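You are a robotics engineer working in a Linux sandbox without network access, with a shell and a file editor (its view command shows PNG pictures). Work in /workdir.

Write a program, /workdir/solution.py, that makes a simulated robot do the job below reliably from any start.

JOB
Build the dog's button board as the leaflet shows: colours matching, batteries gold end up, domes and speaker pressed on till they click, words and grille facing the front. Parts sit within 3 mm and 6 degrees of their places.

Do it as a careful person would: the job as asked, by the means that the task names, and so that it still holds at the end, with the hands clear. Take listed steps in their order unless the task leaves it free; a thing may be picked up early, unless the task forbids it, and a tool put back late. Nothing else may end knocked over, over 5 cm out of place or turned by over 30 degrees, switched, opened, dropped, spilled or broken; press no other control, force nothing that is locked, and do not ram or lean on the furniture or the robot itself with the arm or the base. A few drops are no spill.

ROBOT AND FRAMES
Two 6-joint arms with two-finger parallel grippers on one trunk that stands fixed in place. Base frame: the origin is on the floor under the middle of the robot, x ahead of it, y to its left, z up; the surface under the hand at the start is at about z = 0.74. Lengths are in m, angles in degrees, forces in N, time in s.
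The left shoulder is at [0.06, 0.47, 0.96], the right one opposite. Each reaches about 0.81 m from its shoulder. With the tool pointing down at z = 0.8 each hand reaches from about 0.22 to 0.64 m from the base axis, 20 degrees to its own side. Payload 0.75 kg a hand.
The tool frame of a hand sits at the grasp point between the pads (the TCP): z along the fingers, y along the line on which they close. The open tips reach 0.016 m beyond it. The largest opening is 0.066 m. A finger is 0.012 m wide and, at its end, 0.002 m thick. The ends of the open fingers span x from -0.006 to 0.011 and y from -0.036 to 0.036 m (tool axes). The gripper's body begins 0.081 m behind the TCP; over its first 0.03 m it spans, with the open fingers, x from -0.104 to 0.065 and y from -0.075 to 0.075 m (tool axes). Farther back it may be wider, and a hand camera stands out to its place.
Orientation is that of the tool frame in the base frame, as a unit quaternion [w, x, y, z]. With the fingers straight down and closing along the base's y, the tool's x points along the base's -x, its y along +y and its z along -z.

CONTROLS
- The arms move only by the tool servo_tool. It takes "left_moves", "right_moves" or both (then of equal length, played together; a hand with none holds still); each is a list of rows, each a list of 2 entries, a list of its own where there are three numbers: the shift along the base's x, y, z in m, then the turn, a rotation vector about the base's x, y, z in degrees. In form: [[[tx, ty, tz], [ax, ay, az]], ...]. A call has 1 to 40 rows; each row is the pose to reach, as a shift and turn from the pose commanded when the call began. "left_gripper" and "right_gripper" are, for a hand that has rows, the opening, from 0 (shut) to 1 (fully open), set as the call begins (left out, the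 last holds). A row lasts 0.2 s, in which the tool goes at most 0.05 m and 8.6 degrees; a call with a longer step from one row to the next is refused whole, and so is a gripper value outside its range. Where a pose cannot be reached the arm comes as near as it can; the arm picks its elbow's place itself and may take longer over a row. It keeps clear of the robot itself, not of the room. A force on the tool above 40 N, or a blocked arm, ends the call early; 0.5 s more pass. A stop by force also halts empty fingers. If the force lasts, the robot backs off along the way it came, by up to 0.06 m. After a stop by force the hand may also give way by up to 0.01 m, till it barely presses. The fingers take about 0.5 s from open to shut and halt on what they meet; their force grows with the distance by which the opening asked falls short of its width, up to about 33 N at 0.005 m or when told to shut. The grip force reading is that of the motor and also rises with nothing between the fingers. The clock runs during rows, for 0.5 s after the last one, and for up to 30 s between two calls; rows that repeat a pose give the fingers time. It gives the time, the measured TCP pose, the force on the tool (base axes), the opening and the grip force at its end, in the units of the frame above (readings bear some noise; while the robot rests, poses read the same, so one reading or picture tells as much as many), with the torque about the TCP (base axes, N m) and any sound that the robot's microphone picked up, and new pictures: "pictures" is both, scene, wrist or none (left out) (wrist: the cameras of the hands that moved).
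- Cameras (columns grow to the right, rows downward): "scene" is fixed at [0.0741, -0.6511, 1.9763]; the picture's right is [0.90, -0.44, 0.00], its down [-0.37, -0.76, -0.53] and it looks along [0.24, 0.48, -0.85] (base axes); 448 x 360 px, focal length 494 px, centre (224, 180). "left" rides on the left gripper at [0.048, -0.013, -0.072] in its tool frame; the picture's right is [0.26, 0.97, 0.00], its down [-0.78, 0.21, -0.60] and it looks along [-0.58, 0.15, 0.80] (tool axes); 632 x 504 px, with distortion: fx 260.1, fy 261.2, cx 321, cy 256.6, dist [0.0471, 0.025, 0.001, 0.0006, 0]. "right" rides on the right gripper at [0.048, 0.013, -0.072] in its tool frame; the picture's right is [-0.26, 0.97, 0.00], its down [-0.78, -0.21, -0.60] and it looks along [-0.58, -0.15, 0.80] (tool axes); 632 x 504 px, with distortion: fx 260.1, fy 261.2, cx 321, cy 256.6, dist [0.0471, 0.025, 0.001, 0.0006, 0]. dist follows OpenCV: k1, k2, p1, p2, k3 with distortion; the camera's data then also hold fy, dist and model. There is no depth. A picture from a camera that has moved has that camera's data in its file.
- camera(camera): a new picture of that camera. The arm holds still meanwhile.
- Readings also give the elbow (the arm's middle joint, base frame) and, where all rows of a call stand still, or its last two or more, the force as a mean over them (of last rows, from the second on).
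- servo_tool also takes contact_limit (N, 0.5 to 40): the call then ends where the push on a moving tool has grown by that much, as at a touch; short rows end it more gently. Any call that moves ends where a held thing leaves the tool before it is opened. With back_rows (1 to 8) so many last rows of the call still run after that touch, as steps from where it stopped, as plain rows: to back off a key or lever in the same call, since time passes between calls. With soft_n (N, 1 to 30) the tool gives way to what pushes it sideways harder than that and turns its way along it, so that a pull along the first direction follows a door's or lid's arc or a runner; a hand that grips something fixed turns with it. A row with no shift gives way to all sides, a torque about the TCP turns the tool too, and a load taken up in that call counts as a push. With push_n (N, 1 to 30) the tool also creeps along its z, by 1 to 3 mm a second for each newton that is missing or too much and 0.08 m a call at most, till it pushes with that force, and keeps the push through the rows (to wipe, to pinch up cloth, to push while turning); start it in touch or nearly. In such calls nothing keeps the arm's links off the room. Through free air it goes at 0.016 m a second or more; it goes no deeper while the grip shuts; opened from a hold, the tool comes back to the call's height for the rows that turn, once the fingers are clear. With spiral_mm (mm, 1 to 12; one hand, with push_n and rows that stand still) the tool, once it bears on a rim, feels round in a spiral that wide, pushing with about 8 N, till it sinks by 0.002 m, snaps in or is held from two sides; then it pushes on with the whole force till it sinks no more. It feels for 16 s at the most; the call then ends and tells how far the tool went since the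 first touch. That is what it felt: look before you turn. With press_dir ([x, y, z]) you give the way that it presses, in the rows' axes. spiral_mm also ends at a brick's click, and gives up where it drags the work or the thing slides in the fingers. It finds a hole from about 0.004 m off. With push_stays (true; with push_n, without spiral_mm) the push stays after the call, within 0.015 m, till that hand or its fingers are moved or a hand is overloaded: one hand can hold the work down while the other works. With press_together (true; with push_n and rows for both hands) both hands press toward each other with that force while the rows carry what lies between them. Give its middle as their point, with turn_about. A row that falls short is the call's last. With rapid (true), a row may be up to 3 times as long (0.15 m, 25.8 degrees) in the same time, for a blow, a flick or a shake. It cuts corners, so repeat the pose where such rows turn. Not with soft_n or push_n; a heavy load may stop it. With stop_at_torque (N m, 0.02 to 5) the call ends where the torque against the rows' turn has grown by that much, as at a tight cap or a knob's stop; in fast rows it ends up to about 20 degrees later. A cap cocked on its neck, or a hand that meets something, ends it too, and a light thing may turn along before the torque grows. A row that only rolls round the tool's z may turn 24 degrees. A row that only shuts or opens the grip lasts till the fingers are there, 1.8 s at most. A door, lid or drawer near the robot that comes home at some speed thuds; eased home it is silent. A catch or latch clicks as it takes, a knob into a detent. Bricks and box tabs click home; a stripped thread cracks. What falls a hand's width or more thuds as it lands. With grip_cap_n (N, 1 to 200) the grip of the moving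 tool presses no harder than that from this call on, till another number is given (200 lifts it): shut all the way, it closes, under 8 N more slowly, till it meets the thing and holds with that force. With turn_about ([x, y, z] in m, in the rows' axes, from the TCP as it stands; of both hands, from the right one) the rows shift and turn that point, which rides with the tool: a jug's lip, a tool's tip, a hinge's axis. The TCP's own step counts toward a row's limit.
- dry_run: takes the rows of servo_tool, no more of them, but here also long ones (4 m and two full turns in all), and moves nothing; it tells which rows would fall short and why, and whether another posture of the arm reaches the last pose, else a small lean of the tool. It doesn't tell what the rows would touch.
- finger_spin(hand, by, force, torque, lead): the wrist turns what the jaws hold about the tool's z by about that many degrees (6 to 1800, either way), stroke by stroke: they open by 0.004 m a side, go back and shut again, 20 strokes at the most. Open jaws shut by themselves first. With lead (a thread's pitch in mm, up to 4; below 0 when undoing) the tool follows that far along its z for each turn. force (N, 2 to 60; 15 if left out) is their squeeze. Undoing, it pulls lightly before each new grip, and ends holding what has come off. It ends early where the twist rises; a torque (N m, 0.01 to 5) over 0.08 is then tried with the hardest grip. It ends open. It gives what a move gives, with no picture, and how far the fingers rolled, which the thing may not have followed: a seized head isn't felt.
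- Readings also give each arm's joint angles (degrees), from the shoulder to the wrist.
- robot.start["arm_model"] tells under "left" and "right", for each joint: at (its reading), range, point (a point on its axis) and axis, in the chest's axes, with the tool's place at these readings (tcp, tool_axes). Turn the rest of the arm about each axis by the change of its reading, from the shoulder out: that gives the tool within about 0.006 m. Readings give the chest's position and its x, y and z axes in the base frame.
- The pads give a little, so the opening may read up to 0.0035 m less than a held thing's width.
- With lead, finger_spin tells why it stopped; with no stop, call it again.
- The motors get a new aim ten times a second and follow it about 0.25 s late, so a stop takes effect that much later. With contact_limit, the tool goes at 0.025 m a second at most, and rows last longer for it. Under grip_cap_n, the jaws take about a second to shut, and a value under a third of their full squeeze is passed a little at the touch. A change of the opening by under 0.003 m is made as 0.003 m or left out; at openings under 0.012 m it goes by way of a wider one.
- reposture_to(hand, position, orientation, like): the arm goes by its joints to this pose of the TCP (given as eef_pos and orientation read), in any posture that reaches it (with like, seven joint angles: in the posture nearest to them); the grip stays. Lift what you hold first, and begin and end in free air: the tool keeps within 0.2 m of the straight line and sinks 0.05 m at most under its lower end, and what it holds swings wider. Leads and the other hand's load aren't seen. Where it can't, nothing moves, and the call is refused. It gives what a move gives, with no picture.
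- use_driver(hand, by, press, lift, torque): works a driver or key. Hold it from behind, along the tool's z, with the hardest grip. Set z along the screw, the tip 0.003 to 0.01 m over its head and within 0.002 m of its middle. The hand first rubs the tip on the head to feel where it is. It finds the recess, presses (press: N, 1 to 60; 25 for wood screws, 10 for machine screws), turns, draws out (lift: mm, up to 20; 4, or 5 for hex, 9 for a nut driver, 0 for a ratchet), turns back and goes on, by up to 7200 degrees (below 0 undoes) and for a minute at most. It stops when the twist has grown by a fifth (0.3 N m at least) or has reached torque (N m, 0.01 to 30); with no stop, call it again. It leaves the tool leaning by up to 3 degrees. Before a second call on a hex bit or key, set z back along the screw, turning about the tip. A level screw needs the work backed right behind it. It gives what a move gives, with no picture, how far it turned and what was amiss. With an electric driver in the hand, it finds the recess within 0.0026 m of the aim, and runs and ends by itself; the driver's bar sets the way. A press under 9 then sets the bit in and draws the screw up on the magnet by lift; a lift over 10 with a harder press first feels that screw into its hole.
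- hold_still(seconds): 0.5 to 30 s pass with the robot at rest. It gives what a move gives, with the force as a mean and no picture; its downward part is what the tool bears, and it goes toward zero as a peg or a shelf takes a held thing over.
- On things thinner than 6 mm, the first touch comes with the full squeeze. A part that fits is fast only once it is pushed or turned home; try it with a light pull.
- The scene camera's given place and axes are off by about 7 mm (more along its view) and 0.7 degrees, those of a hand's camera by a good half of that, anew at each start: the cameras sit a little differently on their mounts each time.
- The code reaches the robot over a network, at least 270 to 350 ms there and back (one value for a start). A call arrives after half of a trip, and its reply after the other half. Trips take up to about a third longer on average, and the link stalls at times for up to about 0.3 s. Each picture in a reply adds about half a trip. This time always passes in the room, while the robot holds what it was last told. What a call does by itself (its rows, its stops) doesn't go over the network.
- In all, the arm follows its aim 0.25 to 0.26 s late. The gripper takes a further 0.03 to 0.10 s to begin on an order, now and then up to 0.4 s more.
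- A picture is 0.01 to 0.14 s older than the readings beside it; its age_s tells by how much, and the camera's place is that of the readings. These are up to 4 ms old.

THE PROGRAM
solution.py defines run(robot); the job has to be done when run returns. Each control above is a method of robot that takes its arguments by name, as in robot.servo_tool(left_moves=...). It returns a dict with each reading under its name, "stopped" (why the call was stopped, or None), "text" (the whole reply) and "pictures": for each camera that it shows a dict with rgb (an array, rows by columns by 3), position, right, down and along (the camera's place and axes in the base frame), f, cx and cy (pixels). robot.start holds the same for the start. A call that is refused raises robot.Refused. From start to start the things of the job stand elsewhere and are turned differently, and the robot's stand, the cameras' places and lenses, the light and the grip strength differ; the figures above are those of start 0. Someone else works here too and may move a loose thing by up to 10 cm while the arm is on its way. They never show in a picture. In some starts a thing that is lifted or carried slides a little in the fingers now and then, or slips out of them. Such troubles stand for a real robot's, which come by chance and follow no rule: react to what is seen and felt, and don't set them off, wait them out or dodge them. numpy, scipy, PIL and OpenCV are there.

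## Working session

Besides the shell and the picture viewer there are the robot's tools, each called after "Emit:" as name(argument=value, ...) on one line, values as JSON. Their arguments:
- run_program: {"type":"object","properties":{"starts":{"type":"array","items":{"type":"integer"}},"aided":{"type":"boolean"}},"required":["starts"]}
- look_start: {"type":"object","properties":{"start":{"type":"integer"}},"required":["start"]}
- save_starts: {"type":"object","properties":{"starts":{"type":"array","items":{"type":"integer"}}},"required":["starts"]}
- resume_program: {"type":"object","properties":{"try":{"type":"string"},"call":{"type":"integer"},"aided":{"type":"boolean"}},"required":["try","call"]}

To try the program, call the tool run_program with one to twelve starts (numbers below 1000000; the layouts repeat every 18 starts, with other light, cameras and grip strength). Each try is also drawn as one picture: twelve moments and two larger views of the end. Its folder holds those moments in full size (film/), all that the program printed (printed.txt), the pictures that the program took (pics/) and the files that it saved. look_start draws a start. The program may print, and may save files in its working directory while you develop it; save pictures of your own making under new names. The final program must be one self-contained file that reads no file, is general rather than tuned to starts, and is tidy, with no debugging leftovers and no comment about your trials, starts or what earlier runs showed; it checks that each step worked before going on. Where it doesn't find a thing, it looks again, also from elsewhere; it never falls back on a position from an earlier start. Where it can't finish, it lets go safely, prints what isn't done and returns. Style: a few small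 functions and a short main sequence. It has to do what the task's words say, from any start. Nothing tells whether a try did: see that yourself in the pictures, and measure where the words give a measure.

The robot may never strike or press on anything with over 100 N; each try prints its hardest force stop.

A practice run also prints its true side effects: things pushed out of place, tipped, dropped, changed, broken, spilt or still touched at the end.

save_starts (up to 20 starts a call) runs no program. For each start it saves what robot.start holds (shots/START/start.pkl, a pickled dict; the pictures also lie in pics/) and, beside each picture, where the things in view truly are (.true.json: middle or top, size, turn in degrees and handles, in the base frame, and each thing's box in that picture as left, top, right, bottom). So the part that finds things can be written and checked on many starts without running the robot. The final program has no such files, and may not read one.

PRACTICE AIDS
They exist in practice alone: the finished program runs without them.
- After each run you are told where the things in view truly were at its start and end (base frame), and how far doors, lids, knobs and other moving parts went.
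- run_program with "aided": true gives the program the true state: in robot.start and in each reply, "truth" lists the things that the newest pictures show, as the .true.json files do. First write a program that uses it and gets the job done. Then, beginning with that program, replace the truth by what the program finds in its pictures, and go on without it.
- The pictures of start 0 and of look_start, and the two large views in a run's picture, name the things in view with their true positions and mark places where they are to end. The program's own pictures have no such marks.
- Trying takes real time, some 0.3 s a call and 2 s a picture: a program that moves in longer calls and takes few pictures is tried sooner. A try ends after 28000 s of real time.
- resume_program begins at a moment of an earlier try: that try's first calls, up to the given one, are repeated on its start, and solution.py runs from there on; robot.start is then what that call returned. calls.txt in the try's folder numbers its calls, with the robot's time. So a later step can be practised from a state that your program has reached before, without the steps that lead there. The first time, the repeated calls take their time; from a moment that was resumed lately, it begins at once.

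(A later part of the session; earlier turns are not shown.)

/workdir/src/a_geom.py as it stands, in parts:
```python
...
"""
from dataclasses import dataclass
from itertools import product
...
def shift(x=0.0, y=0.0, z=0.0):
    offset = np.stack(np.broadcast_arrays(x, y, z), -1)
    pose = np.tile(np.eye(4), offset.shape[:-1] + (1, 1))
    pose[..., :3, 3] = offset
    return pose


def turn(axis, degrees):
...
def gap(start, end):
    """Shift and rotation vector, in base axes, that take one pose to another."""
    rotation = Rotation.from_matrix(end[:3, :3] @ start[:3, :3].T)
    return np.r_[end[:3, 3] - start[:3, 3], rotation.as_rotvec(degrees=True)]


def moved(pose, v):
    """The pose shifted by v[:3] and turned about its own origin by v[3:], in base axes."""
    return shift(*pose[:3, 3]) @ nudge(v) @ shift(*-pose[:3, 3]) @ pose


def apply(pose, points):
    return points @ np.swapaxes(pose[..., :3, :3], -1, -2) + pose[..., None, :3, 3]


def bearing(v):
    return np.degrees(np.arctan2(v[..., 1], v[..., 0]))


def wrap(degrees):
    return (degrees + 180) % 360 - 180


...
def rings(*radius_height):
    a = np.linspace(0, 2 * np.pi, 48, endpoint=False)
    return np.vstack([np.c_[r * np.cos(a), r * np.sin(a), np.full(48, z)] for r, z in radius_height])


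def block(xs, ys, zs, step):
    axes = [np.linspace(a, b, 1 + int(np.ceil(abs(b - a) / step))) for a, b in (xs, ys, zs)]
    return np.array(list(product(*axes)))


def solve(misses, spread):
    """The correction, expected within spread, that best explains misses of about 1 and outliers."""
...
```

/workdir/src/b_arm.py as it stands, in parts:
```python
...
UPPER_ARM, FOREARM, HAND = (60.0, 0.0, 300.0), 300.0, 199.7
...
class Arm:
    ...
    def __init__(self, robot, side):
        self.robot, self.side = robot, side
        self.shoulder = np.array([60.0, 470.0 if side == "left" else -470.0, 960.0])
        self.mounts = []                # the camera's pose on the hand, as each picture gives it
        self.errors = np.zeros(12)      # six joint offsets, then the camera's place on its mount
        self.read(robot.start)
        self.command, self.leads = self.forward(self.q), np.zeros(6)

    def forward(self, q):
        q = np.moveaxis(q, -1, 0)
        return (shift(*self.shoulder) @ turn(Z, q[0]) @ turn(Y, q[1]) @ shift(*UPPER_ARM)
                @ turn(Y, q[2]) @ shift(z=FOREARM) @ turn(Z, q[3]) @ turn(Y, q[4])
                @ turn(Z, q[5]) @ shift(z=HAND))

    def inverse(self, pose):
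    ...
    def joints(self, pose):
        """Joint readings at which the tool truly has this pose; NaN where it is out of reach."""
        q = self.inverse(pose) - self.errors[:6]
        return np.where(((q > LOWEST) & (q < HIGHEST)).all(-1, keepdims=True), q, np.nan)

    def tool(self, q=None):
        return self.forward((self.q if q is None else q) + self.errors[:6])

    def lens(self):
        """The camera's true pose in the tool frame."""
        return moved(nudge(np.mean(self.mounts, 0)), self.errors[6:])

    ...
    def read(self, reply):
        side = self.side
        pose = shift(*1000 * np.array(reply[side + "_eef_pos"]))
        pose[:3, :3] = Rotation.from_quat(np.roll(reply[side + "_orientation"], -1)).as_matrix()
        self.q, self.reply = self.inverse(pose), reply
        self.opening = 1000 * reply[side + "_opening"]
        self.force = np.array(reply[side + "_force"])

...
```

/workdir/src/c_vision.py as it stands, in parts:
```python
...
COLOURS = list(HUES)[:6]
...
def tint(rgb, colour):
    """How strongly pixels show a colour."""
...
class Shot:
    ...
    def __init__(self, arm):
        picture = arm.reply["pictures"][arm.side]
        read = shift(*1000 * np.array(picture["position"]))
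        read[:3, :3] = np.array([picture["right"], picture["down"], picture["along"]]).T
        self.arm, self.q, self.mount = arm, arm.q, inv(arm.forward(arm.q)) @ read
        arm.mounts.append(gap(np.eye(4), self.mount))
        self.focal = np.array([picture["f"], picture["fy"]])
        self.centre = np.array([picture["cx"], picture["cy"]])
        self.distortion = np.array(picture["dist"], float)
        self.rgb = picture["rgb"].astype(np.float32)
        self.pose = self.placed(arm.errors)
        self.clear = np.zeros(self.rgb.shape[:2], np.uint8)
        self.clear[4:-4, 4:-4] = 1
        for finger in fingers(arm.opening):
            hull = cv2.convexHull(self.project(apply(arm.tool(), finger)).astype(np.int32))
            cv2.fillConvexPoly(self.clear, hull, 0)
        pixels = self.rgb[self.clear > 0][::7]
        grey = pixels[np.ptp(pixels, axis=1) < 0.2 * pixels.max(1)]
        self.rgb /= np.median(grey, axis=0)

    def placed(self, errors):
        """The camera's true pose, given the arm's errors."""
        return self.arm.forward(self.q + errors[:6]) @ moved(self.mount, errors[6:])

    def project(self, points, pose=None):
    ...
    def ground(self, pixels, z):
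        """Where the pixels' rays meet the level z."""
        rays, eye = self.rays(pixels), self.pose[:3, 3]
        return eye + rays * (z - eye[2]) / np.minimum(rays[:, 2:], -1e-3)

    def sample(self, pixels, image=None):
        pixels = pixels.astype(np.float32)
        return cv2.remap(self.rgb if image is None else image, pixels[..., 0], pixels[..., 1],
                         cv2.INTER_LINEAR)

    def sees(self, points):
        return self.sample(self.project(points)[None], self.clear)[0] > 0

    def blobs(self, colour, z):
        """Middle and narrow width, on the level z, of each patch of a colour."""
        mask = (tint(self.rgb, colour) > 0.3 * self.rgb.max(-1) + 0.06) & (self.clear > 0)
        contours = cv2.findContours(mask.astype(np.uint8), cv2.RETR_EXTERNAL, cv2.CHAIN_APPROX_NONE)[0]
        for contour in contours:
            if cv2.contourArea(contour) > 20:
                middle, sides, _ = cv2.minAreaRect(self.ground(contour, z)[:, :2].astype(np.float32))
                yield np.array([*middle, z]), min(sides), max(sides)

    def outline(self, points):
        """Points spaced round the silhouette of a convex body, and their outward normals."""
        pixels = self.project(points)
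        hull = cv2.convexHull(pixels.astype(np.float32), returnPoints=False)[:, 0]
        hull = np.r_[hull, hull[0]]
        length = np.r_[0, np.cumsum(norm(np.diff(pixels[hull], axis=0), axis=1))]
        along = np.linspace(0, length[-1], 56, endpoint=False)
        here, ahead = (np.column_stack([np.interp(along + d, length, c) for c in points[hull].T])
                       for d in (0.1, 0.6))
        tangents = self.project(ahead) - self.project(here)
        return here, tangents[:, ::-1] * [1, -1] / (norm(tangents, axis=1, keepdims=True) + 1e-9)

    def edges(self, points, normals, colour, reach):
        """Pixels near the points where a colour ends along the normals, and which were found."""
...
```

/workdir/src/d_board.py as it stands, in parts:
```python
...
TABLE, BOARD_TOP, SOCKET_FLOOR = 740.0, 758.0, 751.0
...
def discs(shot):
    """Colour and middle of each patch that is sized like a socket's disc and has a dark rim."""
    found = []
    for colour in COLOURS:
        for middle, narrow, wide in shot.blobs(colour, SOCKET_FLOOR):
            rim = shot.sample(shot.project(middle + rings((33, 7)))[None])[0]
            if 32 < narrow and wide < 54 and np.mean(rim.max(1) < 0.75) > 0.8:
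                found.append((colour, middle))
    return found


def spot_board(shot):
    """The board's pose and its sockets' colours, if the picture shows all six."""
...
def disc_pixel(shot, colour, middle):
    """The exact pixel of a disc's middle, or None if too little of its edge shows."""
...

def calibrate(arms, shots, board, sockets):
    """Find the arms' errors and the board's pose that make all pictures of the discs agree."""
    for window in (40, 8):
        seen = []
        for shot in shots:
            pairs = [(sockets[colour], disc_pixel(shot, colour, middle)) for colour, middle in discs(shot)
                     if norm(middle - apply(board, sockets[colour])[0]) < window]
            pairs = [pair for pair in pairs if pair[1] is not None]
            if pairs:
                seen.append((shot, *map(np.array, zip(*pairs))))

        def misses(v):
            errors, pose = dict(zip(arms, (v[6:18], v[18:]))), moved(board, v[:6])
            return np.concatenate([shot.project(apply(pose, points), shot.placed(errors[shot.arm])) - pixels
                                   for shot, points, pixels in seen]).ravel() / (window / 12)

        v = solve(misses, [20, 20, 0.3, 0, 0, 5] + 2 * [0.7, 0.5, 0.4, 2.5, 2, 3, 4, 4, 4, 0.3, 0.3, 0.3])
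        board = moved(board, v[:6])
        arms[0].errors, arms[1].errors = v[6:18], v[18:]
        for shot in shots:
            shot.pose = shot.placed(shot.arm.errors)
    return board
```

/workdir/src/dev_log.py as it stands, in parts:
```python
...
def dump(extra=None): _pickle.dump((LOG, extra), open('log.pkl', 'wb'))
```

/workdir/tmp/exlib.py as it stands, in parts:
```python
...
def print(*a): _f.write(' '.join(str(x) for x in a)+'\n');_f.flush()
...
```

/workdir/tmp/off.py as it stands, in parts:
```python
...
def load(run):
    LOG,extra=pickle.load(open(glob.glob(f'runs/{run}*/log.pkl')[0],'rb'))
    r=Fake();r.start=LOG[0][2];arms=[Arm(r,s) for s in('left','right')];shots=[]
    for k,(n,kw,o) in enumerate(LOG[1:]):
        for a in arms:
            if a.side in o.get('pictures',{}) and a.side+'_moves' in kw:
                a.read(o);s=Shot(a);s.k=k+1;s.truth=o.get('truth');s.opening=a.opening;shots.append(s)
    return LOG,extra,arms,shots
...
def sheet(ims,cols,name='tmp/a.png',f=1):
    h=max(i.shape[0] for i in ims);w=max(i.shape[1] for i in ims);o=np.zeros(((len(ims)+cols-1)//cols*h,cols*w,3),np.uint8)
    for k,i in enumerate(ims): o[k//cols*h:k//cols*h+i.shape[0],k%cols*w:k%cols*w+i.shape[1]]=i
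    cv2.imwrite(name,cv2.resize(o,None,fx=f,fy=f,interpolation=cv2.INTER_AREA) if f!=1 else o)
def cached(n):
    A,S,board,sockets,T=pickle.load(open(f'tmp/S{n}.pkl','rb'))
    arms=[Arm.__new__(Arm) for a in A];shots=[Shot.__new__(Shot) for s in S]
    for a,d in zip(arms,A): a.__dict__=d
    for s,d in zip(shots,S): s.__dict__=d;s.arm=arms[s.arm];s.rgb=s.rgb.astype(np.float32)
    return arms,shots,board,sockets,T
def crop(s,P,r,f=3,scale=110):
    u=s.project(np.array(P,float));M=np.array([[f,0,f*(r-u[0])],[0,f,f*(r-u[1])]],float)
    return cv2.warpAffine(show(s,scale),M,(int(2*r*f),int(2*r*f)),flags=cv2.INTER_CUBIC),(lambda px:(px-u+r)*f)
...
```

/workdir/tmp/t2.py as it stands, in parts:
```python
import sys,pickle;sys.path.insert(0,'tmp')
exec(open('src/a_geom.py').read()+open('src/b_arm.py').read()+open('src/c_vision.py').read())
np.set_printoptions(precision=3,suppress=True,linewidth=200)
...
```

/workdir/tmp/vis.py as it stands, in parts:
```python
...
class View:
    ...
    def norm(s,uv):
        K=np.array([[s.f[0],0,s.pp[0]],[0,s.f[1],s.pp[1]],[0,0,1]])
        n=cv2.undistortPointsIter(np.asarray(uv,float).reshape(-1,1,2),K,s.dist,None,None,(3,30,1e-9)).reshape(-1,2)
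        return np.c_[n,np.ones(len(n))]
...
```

View /workdir/tmp/a.png

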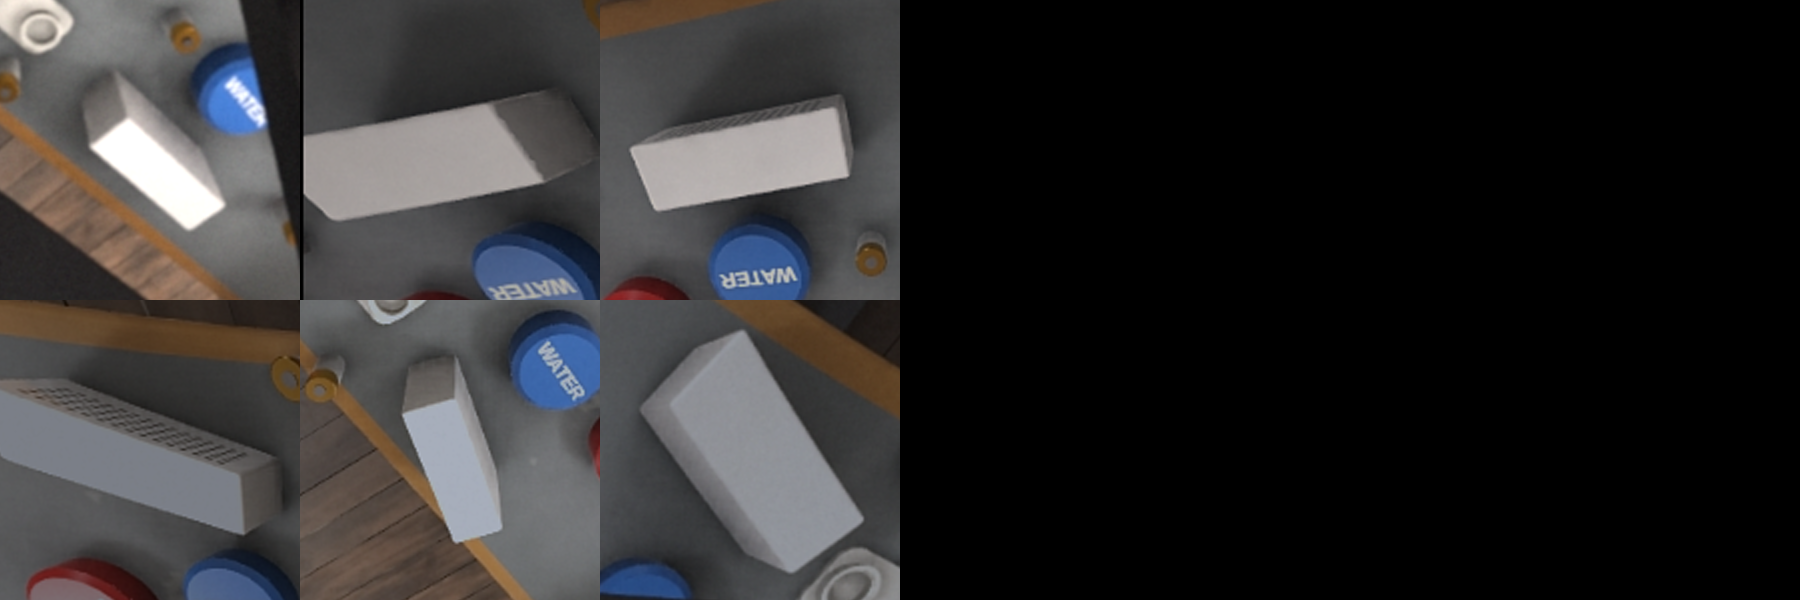

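```bash
cd /workdir && cat > src/e_things.py <<'E'
# ---------------------------------------------------------------- the parts

# Each part has its origin in the middle of its foot, z up its axis and x towards its back.
SOLIDS = {"base": rings((27, 0), (27, 16), (22.3, 21)),
          "battery": rings((7.75, 0), (7.75, 27)),
          "dome": rings((27, 0), (27, 18), (23, 22)),
          "speaker": block((-14, 14), (-45, 45), (0, 46), 14)}
BASE_BODY, COLLAR = rings((26.85, 0.5), (26.85, 15.5)), rings((22.3, 16), (22.3, 20.5))
GOLD_CAP, SPEAKER_TOP = rings((7.6, 18), (7.6, 26)), block((-13.7, 13.7), (-44.7, 44.7), (46, 46), 14)
WORDS = ("WALK", "TREAT", "PLAY", "YARD", "WATER", "BED")
ON_TABLE, ANY_WAY = (6, 6, 0, 0, 0, 0), (6, 6, 6, 8, 8, 0)


@dataclass(eq=False)
class Thing:
    kind: str
    colour: str
    pose: np.ndarray
    fitted: bool = False        # it sits in its place on the board

    def __str__(self):
        return f"{self.colour} {self.kind}"

    @property
    def solid(self):
        return apply(self.pose, SOLIDS[self.kind])

    @property
    def middle(self):
        return apply(self.pose, SOLIDS[self.kind][:, 2].max() * np.array([0, 0, 0.5]))[0]

    @property
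    def upright(self):
        return self.pose[2, 2] > 0.9


def traces(thing, shot, pose):
    """The edges that a part should show: points, normals, and the colour that ends there."""
    if thing.kind != "base":
        body = {"dome": SOLIDS["dome"], "battery": GOLD_CAP, "speaker": SPEAKER_TOP}[thing.kind]
        yield *shot.outline(apply(pose, body)), thing.colour
        if thing.kind == "battery" and not thing.upright:
            points, normals = shot.outline(apply(pose, SOLIDS["battery"]))
            bare = apply(inv(pose), points)[:, 2] < 16
            yield points[bare], normals[bare], "white"
        return
    body = np.maximum(BASE_BODY, [-99, -99, BOARD_TOP - SOCKET_FLOOR]) if thing.fitted else BASE_BODY
    (outer, out), (inner, into) = shot.outline(apply(pose, body)), shot.outline(apply(pose, COLLAR))
    between = shot.project(outer)[:, None] - shot.project(inner)
    beyond, within = (between * into).sum(2).max(1) > 2.5, (between * out[:, None]).sum(2).min(0) > 2.5
    yield outer[beyond], out[beyond], thing.colour
    yield inner[within], -into[within], thing.colour


def fit(thing, shots, spread=ON_TABLE, reach=6):
    """Move a part's pose onto the edges in the pictures. Returns the share of them met in each."""
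    start, shares = thing.pose, []
    spread = np.array(spread, float)
    if thing.kind == "speaker" or not thing.upright:
        spread[5] = 10
    for reach in (reach, 3, 2):
        seen, pose = [], thing.pose
        for shot in shots:
            if shot.sees(thing.middle[None])[0]:
                parts = [(points, normals, *shot.edges(points, normals, colour, reach))
                         for points, normals, colour in traces(thing, shot, pose) if len(points)]
                points, normals, pixels, found = map(np.concatenate, zip(*parts))
                visible = shot.sees(points)
                if visible.mean() > 0.6:
                    keep = found & visible
                    seen.append((shot, apply(inv(pose), points[keep]), normals[keep], pixels[keep], visible.sum()))
        if sum(len(entry[1]) for entry in seen) < 12:
            return np.zeros(len(seen))

        def misses(pose):
            return [((shot.project(apply(pose, points)) - pixels) * normals).sum(1)
                    for shot, points, normals, pixels, _ in seen]

        thing.pose = moved(start, solve(lambda v: np.concatenate(misses(moved(start, v))) / (reach / 3), spread))
        shares = [(abs(miss) < 1.2).sum() / entry[-1] for miss, entry in zip(misses(thing.pose), seen)]
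    return np.array(shares)


def colours_at(shots, points):
    """The colours of a set of points in each picture that shows them all."""
    return [shot.sample(shot.project(points)[None])[0] for shot in shots if shot.sees(points).all()]


def lying_battery(shots, cap):
    """Guesses at a battery that lies with its gold end here, the brightest body first."""
    guesses = [shift(*cap) @ turn(Z, yaw) @ turn(Y, 90) @ shift(z=-22) for yaw in range(0, 360, 20)]
    body = block((-7, -7), (-3, 3), (3, 15), 3)
    whiteness = [np.sum([np.percentile(seen.min(1), 20) for seen in colours_at(shots, apply(pose, body))])
                 for pose in guesses]
    return [Thing("battery", "gold", guesses[k]) for k in np.argsort(whiteness)[:-4:-1]]


def guesses(shots):
    """Parts that the patches of colour in the pictures might be."""
    for shot, colour in product(shots, COLOURS):
        for middle, narrow, wide, _ in shot.blobs(colour, TABLE + 11):
            if 36 < narrow < 66 and 46 < wide < 85:
                tops = colours_at(shots, middle + rings((18, 10)))
                coloured = [np.mean(tint(top[None], colour) > 0.12 * top.max(1)) > 0.6 for top in tops]
                yield [Thing("dome" if 3 * sum(coloured) > len(tops) else "base", colour, shift(*middle[:2], TABLE))]
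    for shot in shots:
        for middle, narrow, wide, yaw in shot.blobs("white", TABLE + 46):
            if 22 < narrow < 45 and 80 < wide < 108:
                yield [Thing("speaker", "white", shift(*middle[:2], TABLE) @ turn(Z, wrap(2 * yaw + 180) / 2))]
    for shot in shots:
        for middle, narrow, wide, _ in shot.blobs("gold", TABLE + 23):
            if 9 < narrow < 20 and 12 < wide < 26:
                yield [Thing("battery", "gold", shift(*middle[:2], TABLE))]
    for shot in shots:
        for middle, narrow, wide, _ in shot.blobs("gold", TABLE + 9):
            if 5 < narrow < 18 and 11 < wide < 24:
                yield lying_battery(shots, middle - [0, 0, 1.3])


def detect(shots, known=()):
    """The loose parts that at least two of the pictures agree on, apart from those known."""
    things = []
    for options in guesses(shots):
        place = apply(options[0].pose, np.array([0, 0, 22]))[0]
        if any(norm((other.middle - place)[:2]) < (15 if other.kind == "battery" else 30)
               for other in [*things, *known]):
            continue
        scores = []
        for thing in options:
            shares = fit(thing, shots, (6, 6, 3 if thing.kind == "battery" and thing.upright else 0, 0, 0, 0))
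            good = shares[shares > 0.5]
            scores.append(good.sum() * (len(good) >= max(2, len(shares) / 3)))
        if max(scores) > 0:
            things.append(options[np.argmax(scores)])
    return things


E
python3 - <<'E'
s=open('/workdir/src/c_vision.py').read()
a=s.index('    def blobs(');b=s.index('    def outline(')
s=s[:a]+'''    def blobs(self, colour, z):
        """Middle, width, length and bearing, on the level z, of each patch of a colour."""
        if colour not in self.patches:
            least = 1.35 if colour == "white" else 0.3 * self.rgb.max(-1) + 0.06
            mask = self.clear * (tint(self.rgb, colour) > least)
            self.patches[colour] = cv2.findContours(mask, cv2.RETR_EXTERNAL, cv2.CHAIN_APPROX_SIMPLE)[0]
        for contour in self.patches[colour]:
            if cv2.contourArea(contour) > 20:
                middle, (a, b), angle = cv2.minAreaRect(self.ground(contour, z)[:, :2].astype(np.float32))
                yield np.array([*middle, z]), min(a, b), max(a, b), angle + 90 * (b > a)

'''+s[b:]
s=s.replace("        self.pose = self.placed(arm.errors)\n","        self.pose, self.patches = self.placed(arm.errors), {}\n")
open('/workdir/src/c_vision.py','w').write(s)
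s=open('/workdir/src/d_board.py').read()
s=s.replace("for middle, narrow, wide in shot","for middle, narrow, wide, _ in shot")
open('/workdir/src/d_board.py','w').write(s)
s=open('/workdir/tmp/off.py').read()
s=s.replace("s.arm=arms[s.arm];","s.arm=arms[s.arm];s.patches={};")
open('/workdir/tmp/off.py','w').write(s)
E
cat > tmp/t8.py <<'E'
exec(open('tmp/off.py').read())
for n in map(int,sys.argv[1:]):
    arms,shots,board,sockets,T=cached(n)
    tb=np.array([t['centre'] for t in T if t['name']=='button board'][0])*1000
    t0=time.time();th=detect(shots);print(n,len(th),'time',round(time.time()-t0,1))
    pickle.dump([t.__dict__ for t in th],open(f'tmp/T{n}.pkl','wb'))
    for t in th:
        m=t.middle;c=[np.array(x['centre'])*1000-tb*[1,1,0]+board[:3,3]*[1,1,0] for x in T if t.kind in x['name']]
        d=min((m-x for x in c),key=norm) if c else None
        print('  ',str(t).ljust(14),m.round(),'err',d if d is not None and norm(d)<20 else '-',(fit(t,shots,(3,3,3*(t.kind=='battery'),0,0,0),3)*10).astype(int),'' if t.upright else bearing(t.pose[:3,2]))
E
python3 tmp/t8.py 7 17 10
```

```text
7 18 time 14.0
   green base     [356. 380. 750.] err [0.8 1.1 0.5] [10  9 10  9 10  9  8] 
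   purple base    [455. 324. 750.] err [0.6 0.9 0.5] [10  9 10  9 10  9  8  7  9 10 10] 
   purple dome    [596. -49. 751.] err - [ 9  8  9  7  8  8  9  9  9 10  9  9  9  7  9] 
   blue base      [704. 422. 750.] err [ 1.9 -1.3  0.5] [10  6 10  9  9  6  7  6  2  7  2] 
   blue dome      [413. -53. 751.] err [-1.   0.7  0. ] [9 8 8] 
   red base       [565. 329. 750.] err [1.4 0.5 0.5] [ 9  9 10  9  8 10  9 10  9  9 10  9] 
   orange dome    [510. -38. 751.] err - [ 9  9  8  9  9  9  9 10  9 10] 
   yellow base    [546. 430. 750.] err [1.2 0.4 0.5] [ 8 10 10  9  9  9 10  9  7 10  9] 
   yellow dome    [ 614. -145.  751.] err [-0.7 -0.7  0. ] [ 6  6  6  6 10  9 10  9 10 10] 
   green dome     [ 511. -136.  751.] err - [ 9  8  9  9  9 10  9] 
   orange base    [385. 480. 750.] err [1.4 1.1 0.5] [10 10 10  9] 
   red dome       [ 422. -135.  751.] err [-1.2  0.2  0. ] [ 8 10  9  8  8] 
   white speaker  [339. -59. 763.] err - [6 6 8] 
   gold battery   [389.  83. 753.] err [-0.2  0.3  0. ] [10 10 10 10 10 10  9  9 10  8] 
   gold battery   [372. 321. 753.] err [0.8 0.3 0.5] [10  9 10 10 10  8  9  7  5] 
   gold battery   [346. 182. 757.] err [0.1 0.6 0.4] [10 10 10 10 10 10 10 10  9  6] 
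   gold battery   [319.  89. 753.] err [-0.2  0.6 -0.1] [ 9 10  7 10  9  6 10 10 10] 
   gold battery   [391. 153. 748.] err [-0.4  0.8 -0.3] [ 6  7  7  9 10  8  7  8  7  6  6] -2.7791903264960816
17 19 time 17.9
   red base       [493. 217. 750.] err [0.9 0.8 0.5] [ 9  9  9  9  7  9  5  4 10  9 10 10  8  9  8] 
   orange base    [415. 223. 750.] err [0.4 0.7 0.5] [ 9  9 10  6  9  6  9  6  4 10 10 10 10 10 10] 
   yellow dome    [ 557. -251.  751.] err [0.2 0.3 0. ] [10 10 10  8 10  9  9 10 10  9  8] 
   green base     [458. 359. 750.] err [0.5 1.4 0.5] [ 9  9 10  8  9  8  9  6 10 10 10  9] 
   purple base    [544. 365. 750.] err [0.8 0.4 0.5] [ 9  9  9  3  9  8  9  8  6  6 10 10  9 10 10 10] 
   purple dome    [ 493. -147.  751.] err - [ 9  9  9 10  9 10  9  9  9  9 10  9  9 10  9  4] 
   orange dome    [ 404. -135.  751.] err [-0.1 -0.1  0. ] [ 9  9  9  9  8  9  9 10  9 10  8 10] 
   yellow base    [338. 315. 750.] err [-0.1  0.6  0.5] [ 4  8  9  9  7 10 10 10 10] 
   green dome     [ 423. -252.  751.] err [-0.2  0.1  0. ] [ 9 10  9  9  9  9  7  8] 
   blue dome      [ 318. -185.  751.] err [0.1 0.2 0. ] [ 5  6 10  9  9  8  8  8] 
   red dome       [ 341. -261.  751.] err [-0.7 -0.5  0. ] [ 8  8 10  9  8 10] 
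   blue base      [356. 400. 750.] err [0.1 0.4 0.5] [ 9 10 10 10  8] 
   white speaker  [ 257. -168.  763.] err [-0.5  0.9  0. ] [ 9  9 10  8] 
   gold battery   [332. 208. 753.] err [ 0.2 -0.5  0.3] [ 8  7  7  9  9 10 10 10 10  9  8] 
   gold battery   [235. 208. 754.] err [-0.3  0.1  0.6] [ 8  9 10  8  9  8] 
   gold battery   [292. 212. 753.] err [0.3 0.1 0.4] [ 8  7  7  8  9 10 10 10  9  8] 
   gold battery   [ 320. -123.  753.] err [0.4 0.4 0. ] [ 8  9  6  9  6  8 10  6  9  6  6 10] 
   gold battery   [227. -76. 752.] err [ 0.4  0.1 -0.7] [ 6  7  9 10 10] 
   gold battery   [ 279. -294.  753.] err [ 0.   0.1 -0.4] [9 9 9 8] 
10 18 time 17.7
   red base       [592. 205. 750.] err [ 2.6 -0.9  0.5] [10 10 10 10  4  7  9  9  9 10  9  9  9  9  9] 
   orange base    [504. 380. 750.] err [2.6 0.8 0.5] [ 9  9  9 10  9  7  9  8  3  8] 
   orange dome    [ 500. -178.  751.] err [-2.5 -0.6  0. ] [ 8  2 10 10  4 10  6 10  8  9 10  9  9] 
   yellow base    [407. 250. 750.] err [2.1 1.2 0.5] [10  9 10  8  3  9  9  8  7  7  5  8] 
   green base     [625. 386. 750.] err [ 3.4 -0.1  0.5] [10  9 10 10 10 10  9 10  9  7  9] 
   blue dome      [ 418. -165.  751.] err [-1.  -0.2  0. ] [ 9  4 10  9  8  3  7  6] 
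   blue dome      [642. 301. 751.] err - [ 9  3  7 10  9  9  6 10  6  5  6  6  5  6] 
   green dome     [ 565. -267.  751.] err [-3.6 -0.6  0. ] [ 8  6 10  3  9  8  8  8  7] 
   purple dome    [ 582. -184.  751.] err - [10  9  3 10  5  9  5  7  9  9  6  9  6] 
   purple base    [364. 354. 750.] err [2.  1.3 0.5] [10 10] 
   red dome       [ 434. -270.  751.] err [-2.8  1.   0. ] [ 6 10  9  8  8  8] 
   yellow dome    [ 666. -265.  751.] err [-4.5 -1.6  0. ] [ 9 10  7 10  2  9  9  8] 
   white speaker  [ 338. -191.  763.] err - [10  8] 
   gold battery   [529. 286. 754.] err [ 2.6 -0.2  1.2] [10 10 10  9 10  9  8  8  7  7] 
   gold battery   [479. 268. 755.] err [2.5 0.8 1.6] [10  9  7 10  7  9  8 10  8  8  6] 
   gold battery   [400. 189. 754.] err [1.8 1.9 1. ] [ 9  9  8 10  3  6 10  9  7  5  7  3  3] 
   gold battery   [322. 130. 755.] err [0.9 1.  2.1] [10  8  9  5] 
   gold battery   [392. -19. 748.] err [-0.1  0.9 -0.3] [7 6 7 7 5 7 6 6 9 5 7 6 5] -0.620994087434667
```

```bash
cd /workdir && python3 tmp/t8.py 0 9 1 | grep -v "err \[" ; cat > tmp/t9.py <<'E'
exec(open('tmp/off.py').read())
np.set_printoptions(precision=2)
def fwd(a,q,x):
    return (shift(*(a.shoulder+x[:3]))@turn(X,x[6])@turn(Y,x[7]) @ turn(Z, q[0]) @ turn(Y, q[1]) @ shift(60,0,300+x[3]) @ turn(Y, q[2]) @ shift(z=FOREARM+x[4]) @ turn(Z, q[3]) @ turn(Y, q[4])@ turn(Z, q[5]) @ shift(z=HAND))
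for n in (10,0,9,1,17):
    arms,shots,board,sockets,T=cached(n)
    th=[Thing(**d) for d in pickle.load(open(f'tmp/T{n}.pkl','rb'))];th=[t for t in th if t.kind in('base','dome')]
    seen=[]
    for s in shots:
        obs=[]
        for c,m in discs(s):
            if norm(m-apply(board,sockets[c])[0])<8:
                u=disc_pixel(s,c,m)
                if u is not None: obs.append((list(sockets).index(c),u))
        for k,t in enumerate(th):
            u=Thing(t.kind,t.colour,t.pose);sh=fit(u,[s])
            if len(sh) and sh[0]>0.85 and s.sees(u.solid).all(): obs.append((6+k,s.project(u.middle)))
        if obs: seen.append((s,*map(np.array,zip(*obs))))
    M=np.array([t.middle for t in th]);S=np.array(list(sockets.values()))
    def res(v):
        P=np.vstack([apply(moved(board,v[:6]),S),M+np.c_[v[54:].reshape(-1,2),np.zeros(len(M))]]);out=[]
        for s,k,u in seen:
            i=arms.index(s.arm);e=v[6+24*i:30+24*i];q=s.q+e[:6];r=norm(s.arm.forward(q)[:2,3]-s.arm.shoulder[:2]);q[1]+=e[17]*(r-550)/500
            px=s.project(P[k],fwd(s.arm,q,e[12:])@moved(s.mount,e[6:12]));out.append((px-s.centre)*(1+e[20]/100)+s.centre+e[21:23]-u)
        return np.concatenate(out)
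    base=[0.7, 0.5, 0.4, 2.5, 2, 3, 4, 4, 4, 0.3, 0.3, 0.3]
    for name,ex in (('plain',[0]*12),('links',[0,0,0,2,2,0,0,0,0,0,0,0]),('stand',[3,3,3,0,0,0,.3,.3,0,0,0,0]),('flex',[0,0,0,0,0,.5,0,0,0,0,0,0]),('lens',[0]*8+[.5,2,2,0]),('all',[3,3,3,2,2,.5,.3,.3,.5,2,2,0])):
        v=solve(lambda v:res(v).ravel()/0.5,[20,20,.3,0,0,5]+2*(base+ex)+[10]*2*len(M));r=res(v);ex=np.array(ex)>0
        print(n,name,len(r),'rms',np.sqrt((np.minimum(r**2,1)).mean()).round(3),'board',v[[0,1,5]],v[18:30][ex],v[42:54][ex])
E
python3 tmp/t9.py
```

```text
0 18 time 17.0
   orange dome    [ 509. -197.  751.] err - [ 9  9 10 10  6 10 10  4  9  9  9  8  8] 
   purple dome    [ 594. -215.  751.] err - [ 9  9 10  8  3 10  9 10  7  9 10 10  8  8  6] 
9 19 time 18.9
   orange dome    [558. -87. 751.] err - [ 9  8 10 10 10  5  8 10  9  5  8 10] 
   purple dome    [648. -94. 751.] err - [9 9 9 9 5 9 9 9 7 6 8 9 1] 
   green dome     [ 597. -203.  751.] err - [10  7  7  9  7  7  9  6  3  3] 
   white speaker  [ 404. -159.  763.] err - [6 9 8] 
1 19 time 14.8
   orange dome    [515. -45. 751.] err - [ 9  9  7  7  8  8 10 10  9  9 10  9 10  9 10] 
   green dome     [ 523. -131.  751.] err - [10  7  6  7  8  8  9  9  9  8  4] 
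   purple dome    [598. -45. 751.] err - [ 9  9  9  9  8  6  9  9  7 10 10  9  9 10 10  9] 
   white speaker  [360. -56. 763.] err - [8 3 9 9] 
10 plain 153 rms 0.429 board [-0.9   0.03 -0.  ] [] []
10 links 153 rms 0.363 board [-2.4  -0.67 -0.09] [-0.02 -1.92] [ 0.03 -2.78]
10 stand 153 rms 0.332 board [-0.21  0.3   0.03] [-0.15  1.53  0.03 -0.07 -0.22] [-0.23 -1.52  2.4  -0.17 -0.36]
10 flex 153 rms 0.417 board [-0.71  0.24  0.01] [0.13] [0.36]
10 lens 153 rms 0.425 board [-0.91 -0.01 -0.  ] [-0.01 -0.52  0.16] [ 0.2  -0.32  0.09]
10 all 153 rms 0.304 board [-0.41  0.48  0.04] [-0.    1.49 -1.07  0.34 -1.23 -0.16 -0.06 -0.15 -0.04 -1.02  0.16] [-0.25 -1.58  1.61  0.66 -0.55  0.05 -0.21 -0.34  0.14 -0.5   0.26]
0 plain 174 rms 0.32 board [-0.24 -0.35 -0.01] [] []
0 links 174 rms 0.319 board [-0.25 -0.43 -0.01] [-0.1  0.2] [-0.19  0.05]
0 stand 174 rms 0.315 board [-0.15  0.22  0.07] [-0.26 -0.03 -0.79  0.01  0.1 ] [ 0.57 -0.15  0.99 -0.   -0.07]
0 flex 174 rms 0.32 board [-0.23 -0.36 -0.01] [0.05] [-0.02]
0 lens 174 rms 0.316 board [-0.24 -0.41 -0.  ] [-0.03 -0.52  0.02] [-0.51  0.29 -0.34]
0 all 174 rms 0.301 board [0.01 0.53 0.11] [-0.2  -0.01 -0.68 -0.38  0.1   0.12  0.03  0.12 -0.04 -0.67 -0.01] [ 0.21 -0.36  2.17 -0.48  1.06 -0.03 -0.01 -0.14 -0.52  0.07 -0.33]
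9 plain 158 rms 0.351 board [-0.07 -1.49 -0.2 ] [] []
9 links 158 rms 0.315 board [-1.54 -2.67 -0.33] [-0.6  -0.08] [-1.52 -2.  ]
9 stand 158 rms 0.268 board [-0.48  0.47 -0.05] [-0.85  1.68 -1.59  0.02  0.13] [ 0.99 -2.41  2.46  0.04 -0.25]
9 flex 158 rms 0.347 board [-0.13 -1.56 -0.2 ] [0.05] [-0.21]
9 lens 158 rms 0.338 board [-0.13 -1.65 -0.21] [-0.16 -0.76  0.52] [ 0.27 -0.26 -0.24]
9 all 158 rms 0.249 board [-0.58  0.44 -0.01] [-0.91  1.71 -1.11 -0.23  0.35  0.03  0.02  0.19 -0.13 -1.06  0.29] [ 1.02 -2.4   2.74 -0.48  0.23  0.04  0.02 -0.26  0.03 -0.19 -0.24]
1 plain 152 rms 0.255 board [ 0.44 -0.96 -0.05] [] []
1 links 152 rms 0.213 board [ 1.42 -1.01 -0.03] [0.36 1.44] [ 1.69 -0.63]
1 stand 152 rms 0.148 board [ 0.27 -0.42  0.05] [ 0.44 -0.29 -2.39 -0.05  0.26] [-0.59  1.12  1.93 -0.1  -0.13]
1 flex 152 rms 0.233 board [ 0.76 -1.15 -0.07] [-0.38] [0.02]
1 lens 152 rms 0.249 board [ 0.47 -1.07 -0.06] [-0.08 -0.41  0.1 ] [0.16 0.34 0.14]
1 all 152 rms 0.138 board [ 0.38 -0.38  0.06] [ 0.39 -0.14 -2.56  0.14 -0.14 -0.11 -0.04  0.27  0.02 -0.38 -0.2 ] [-0.68  0.96  1.79  0.69 -0.22 -0.11 -0.1  -0.12  0.11 -0.21  0.11]
17 plain 181 rms 0.248 board [ 0.32 -0.16  0.02] [] []
17 links 181 rms 0.227 board [ 0.76 -0.34  0.03] [-0.36  1.15] [-0.63  0.62]
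17 stand 181 rms 0.16 board [-0.18 -0.03  0.06] [ 0.45  0.13 -2.27 -0.11  0.24] [ 0.06  0.25 -0.96 -0.01  0.25]
17 flex 181 rms 0.24 board [ 0.44 -0.25  0.01] [-0.14] [-0.08]
17 lens 181 rms 0.242 board [ 0.33 -0.18  0.02] [ 0.07 -0.39  0.22] [ 0.01 -0.38  0.14]
17 all 181 rms 0.148 board [-0.19 -0.24  0.06] [ 0.31  0.24 -2.82 -0.11  0.48  0.11 -0.15  0.15  0.2  -0.3   0.01] [ 0.17  0.36 -0.56 -0.36  0.    0.05 -0.04  0.26  0.09 -0.23  0.01]
```

```bash
cd /workdir && python3 - <<'E'
s=open('src/b_arm.py').read()
s=s.replace("        self.errors = np.zeros(12)      # six joint offsets, then the camera's place on its mount\n","        self.errors = np.zeros(18)      # six each for the joints, the camera's mount and the stand\n")
s=s.replace('''        q = self.inverse(pose) - self.errors[:6]
''','''        q = self.inverse(inv(self.stand(self.errors)) @ pose) - self.errors[:6]
''')
s=s.replace('''    def tool(self, q=None):
        return self.forward((self.q if q is None else q) + self.errors[:6])
''','''    def stand(self, errors):
        return moved(shift(*self.shoulder), errors[12:]) @ shift(*-self.shoulder)

    def tool(self, q=None, errors=None):
        """The tool's true pose, by default as it is now."""
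        errors = self.errors if errors is None else errors
        return self.stand(errors) @ self.forward((self.q if q is None else q) + errors[:6])
''')
s=s.replace("self.errors[6:])","self.errors[6:12])")
open('src/b_arm.py','w').write(s)
s=open('src/c_vision.py').read()
s=s.replace("self.arm.forward(self.q + errors[:6]) @ moved(self.mount, errors[6:])","self.arm.tool(self.q, errors) @ moved(self.mount, errors[6:12])")
open('src/c_vision.py','w').write(s)
s=open('src/d_board.py').read()
s=s[:s.index('def calibrate(')]
open('src/d_board.py','w').write(s)
s=open('src/e_things.py').read()
s=s.replace("> 0.12 * top.max(1)","> 0.25 * top.max(1)")
s+='''def landmarks(shot, board, sockets, things, window):
    """Numbers and pixels of the sockets' discs, then of the things, that a picture shows well."""
    for colour, middle in discs(shot):
        if norm(middle - apply(board, sockets[colour])[0]) < window:
            pixel = disc_pixel(shot, colour, middle)
            if pixel is not None:
                yield list(sockets).index(colour), pixel
    for number, thing in enumerate(things, len(sockets)):
        thing = replace(thing)
        if shot.sees(thing.solid).all() and fit(thing, [shot]).sum() > 0.85:
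            yield number, shot.project(thing.middle)


def calibrate(arms, shots, board, sockets, things, window):
    """Find the arms' errors and the board's pose that make all the pictures agree."""
    seen = [(shot, list(landmarks(shot, board, sockets, things, window))) for shot in shots]
    seen = [(shot, *map(np.array, zip(*marks))) for shot, marks in seen if marks]
    middles = np.reshape([thing.middle for thing in things], (-1, 3))

    def misses(v):
        errors = dict(zip(arms, (v[6:24], v[24:42])))
        points = np.vstack([apply(moved(board, v[:6]), np.array(list(sockets.values()))),
                            middles + v[42:].reshape(-1, 3)])
        return np.concatenate([shot.project(points[numbers], shot.placed(errors[shot.arm])) - pixels
                               for shot, numbers, pixels in seen]).ravel() * 12 / window

    arm_spread = [0.7, 0.5, 0.4, 2.5, 2, 3] + [4, 4, 4, 0.3, 0.3, 0.3] + [2, 2, 2, 0.3, 0.3, 0]
    v = solve(misses, [20, 20, 0.3, 0, 0, 5] + 2 * arm_spread + len(things) * [10, 10, 0])
    arms[0].errors, arms[1].errors = v[6:24], v[24:42]
    for shot in shots:
        shot.pose = shot.placed(shot.arm.errors)
    return moved(board, v[:6])


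'''
open('src/e_things.py','w').write(s)
s=open('src/a_geom.py').read()
s=s.replace("import dataclass","import dataclass, replace")
open('src/a_geom.py','w').write(s)
E
cat > tmp/t6.py <<'E'
exec(open('tmp/off.py').read())
for run in sys.argv[1:]:
    LOG,M,arms,shots=load(run+'/../'+run);n=run[9:]
    for s in shots:
        got=spot_board(s)
        if got:break
    board,sockets=got;t0=time.time()
    for w in (40,8): board=calibrate(arms,shots,board,sockets,[],w)
    t1=time.time();th=detect(shots);t2=time.time()
    board=calibrate(arms,shots,board,sockets,[t for t in th if t.kind in('base','dome')],6);t3=time.time()
    T={}
    for s in shots:
        for t in s.truth or []: T[(t['name'],tuple(t['centre']))]=t
    print(run,len(th),np.diff([t0,t1,t2,t3]),gap(np.eye(4),board)[[0,1,5]],[t['centre'] for t in T.values() if t['name']=='button board'],arms[0].errors[12:],arms[1].errors[12:])
    for s in shots: s.rgb=s.rgb.astype(np.float16)
    for a in arms: a.robot=None;a.reply=None
    pickle.dump(([a.__dict__ for a in arms],[{**s.__dict__,'arm':arms.index(s.arm)} for s in shots],board,sockets,list(T.values())),open(f'tmp/S{n}.pkl','wb'))
E
(python3 tmp/t6.py 009_start0 009_start9 009_start10 & python3 tmp/t6.py 009_start17 009_start1 008_start7; wait)
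cat > tmp/t7.py <<'E'
exec(open('tmp/off.py').read())
ims=[]
for n,P,r in ((7,[306,14,760],25),(10,[324,293,760],25),(0,[345,-245,763],75)):
    arms,shots,board,sockets,T=cached(n)
    k=0
    for s in shots:
        if s.sees(np.array([P],float)).all() and k<6:
            ims.append(crop(s,P,r,150/r,100)[0]);k+=1
            print(n,[(m.round(),round(a),round(b)) for m,a,b,_ in s.blobs('gold' if r<50 else 'white',763 if r<50 else 786) if norm((m-P)[:2])<r*1.5])
    while len(ims)%6: ims.append(ims[0]*0)
sheet(ims,6)
E
python3 tmp/t7.py
```

```text
009_start17 19 [ 7.6 14.1  5.3] [420.7  40.1   0. ] [[0.42, 0.04, 0.749]] [ 0.2  0.1 -2.2 -0.1  0.3  0. ] [-0.   0.1 -0.9 -0.   0.3  0. ]
009_start1 19 [ 7.6 11.6  7.5] [500.6 134.8   0.2] [[0.499, 0.133, 0.749]] [ 0.4 -0.6 -2.1 -0.   0.3  0. ] [-0.3  0.8  1.5 -0.1 -0.1  0. ]
008_start7 18 [ 8. 12.  9.] [519.1 138.2  -0.2] [[0.52, 0.14, 0.749]] [ 0.1 -1.1 -0.9 -0.   0.1  0. ] [-0.1  1.3 -0.1 -0.1  0.   0. ]
009_start0 18 [ 8.3 14.6  9.7] [516.1  -9.5   0. ] [[0.52, -0.01, 0.749]] [-0.2  0.  -0.6  0.   0.1  0. ] [ 0.4  0.1  0.9  0.  -0.1  0. ]
009_start9 18 [ 7.6 15.8  8.7] [569.2  93.7   0.2] [[0.57, 0.09, 0.749]] [-0.8  2.  -1.3  0.   0.2  0. ] [ 0.7 -1.8  1.7  0.1 -0.3  0. ]
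009_start10 18 [ 8.2 16.   8.1] [518.6  26.8  -1. ] [[0.521, 0.031, 0.749]] [-0.1  1.4 -0.  -0.  -0.3  0. ] [-0.1 -1.3  1.7 -0.2 -0.4  0. ]
7 []
7 []
7 [(array([310., -22., 763.]), 12, 93), (array([315.,  43., 763.]), 4, 26)]
7 [(array([304., -23., 763.]), 20, 153)]
7 []
7 []
10 [(array([324., 291., 763.]), 15, 17)]
0 [(array([ 438., -238.,  786.]), 9, 35)]
0 [(array([ 415., -276.,  786.]), 9, 37), (array([ 418., -169.,  786.]), 13, 38), (array([ 344., -253.,  786.]), 42, 83)]
0 [(array([ 417., -273.,  786.]), 9, 35), (array([ 414., -158.,  786.]), 5, 15), (array([ 360., -239.,  786.]), 36, 89)]
0 [(array([ 419., -307.,  786.]), 8, 15), (array([ 416., -295.,  786.]), 7, 8), (array([ 414., -285.,  786.]), 8, 11), (array([ 419., -196.,  786.]), 7, 20), (array([ 416., -183.,  786.]), 6, 7), (array([ 414., -175.,  786.]), 7, 9), (array([ 345., -268.,  786.]), 42, 84)]
0 [(array([ 424., -218.,  786.]), 7, 7), (array([ 422., -208.,  786.]), 7, 12), (array([ 420., -198.,  786.]), 6, 7), (array([ 419., -190.,  786.]), 7, 9), (array([ 423., -322.,  786.]), 9, 15), (array([ 421., -310.,  786.]), 8, 8), (array([ 419., -300.,  786.]), 9, 11), (array([ 368., -163.,  786.]), 11, 28), (array([ 351., -282.,  786.]), 40, 87)]
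0 [(array([ 427., -301.,  786.]), 8, 12), (array([ 429., -311.,  786.]), 8, 9), (array([ 358., -284.,  786.]), 49, 89)]
```

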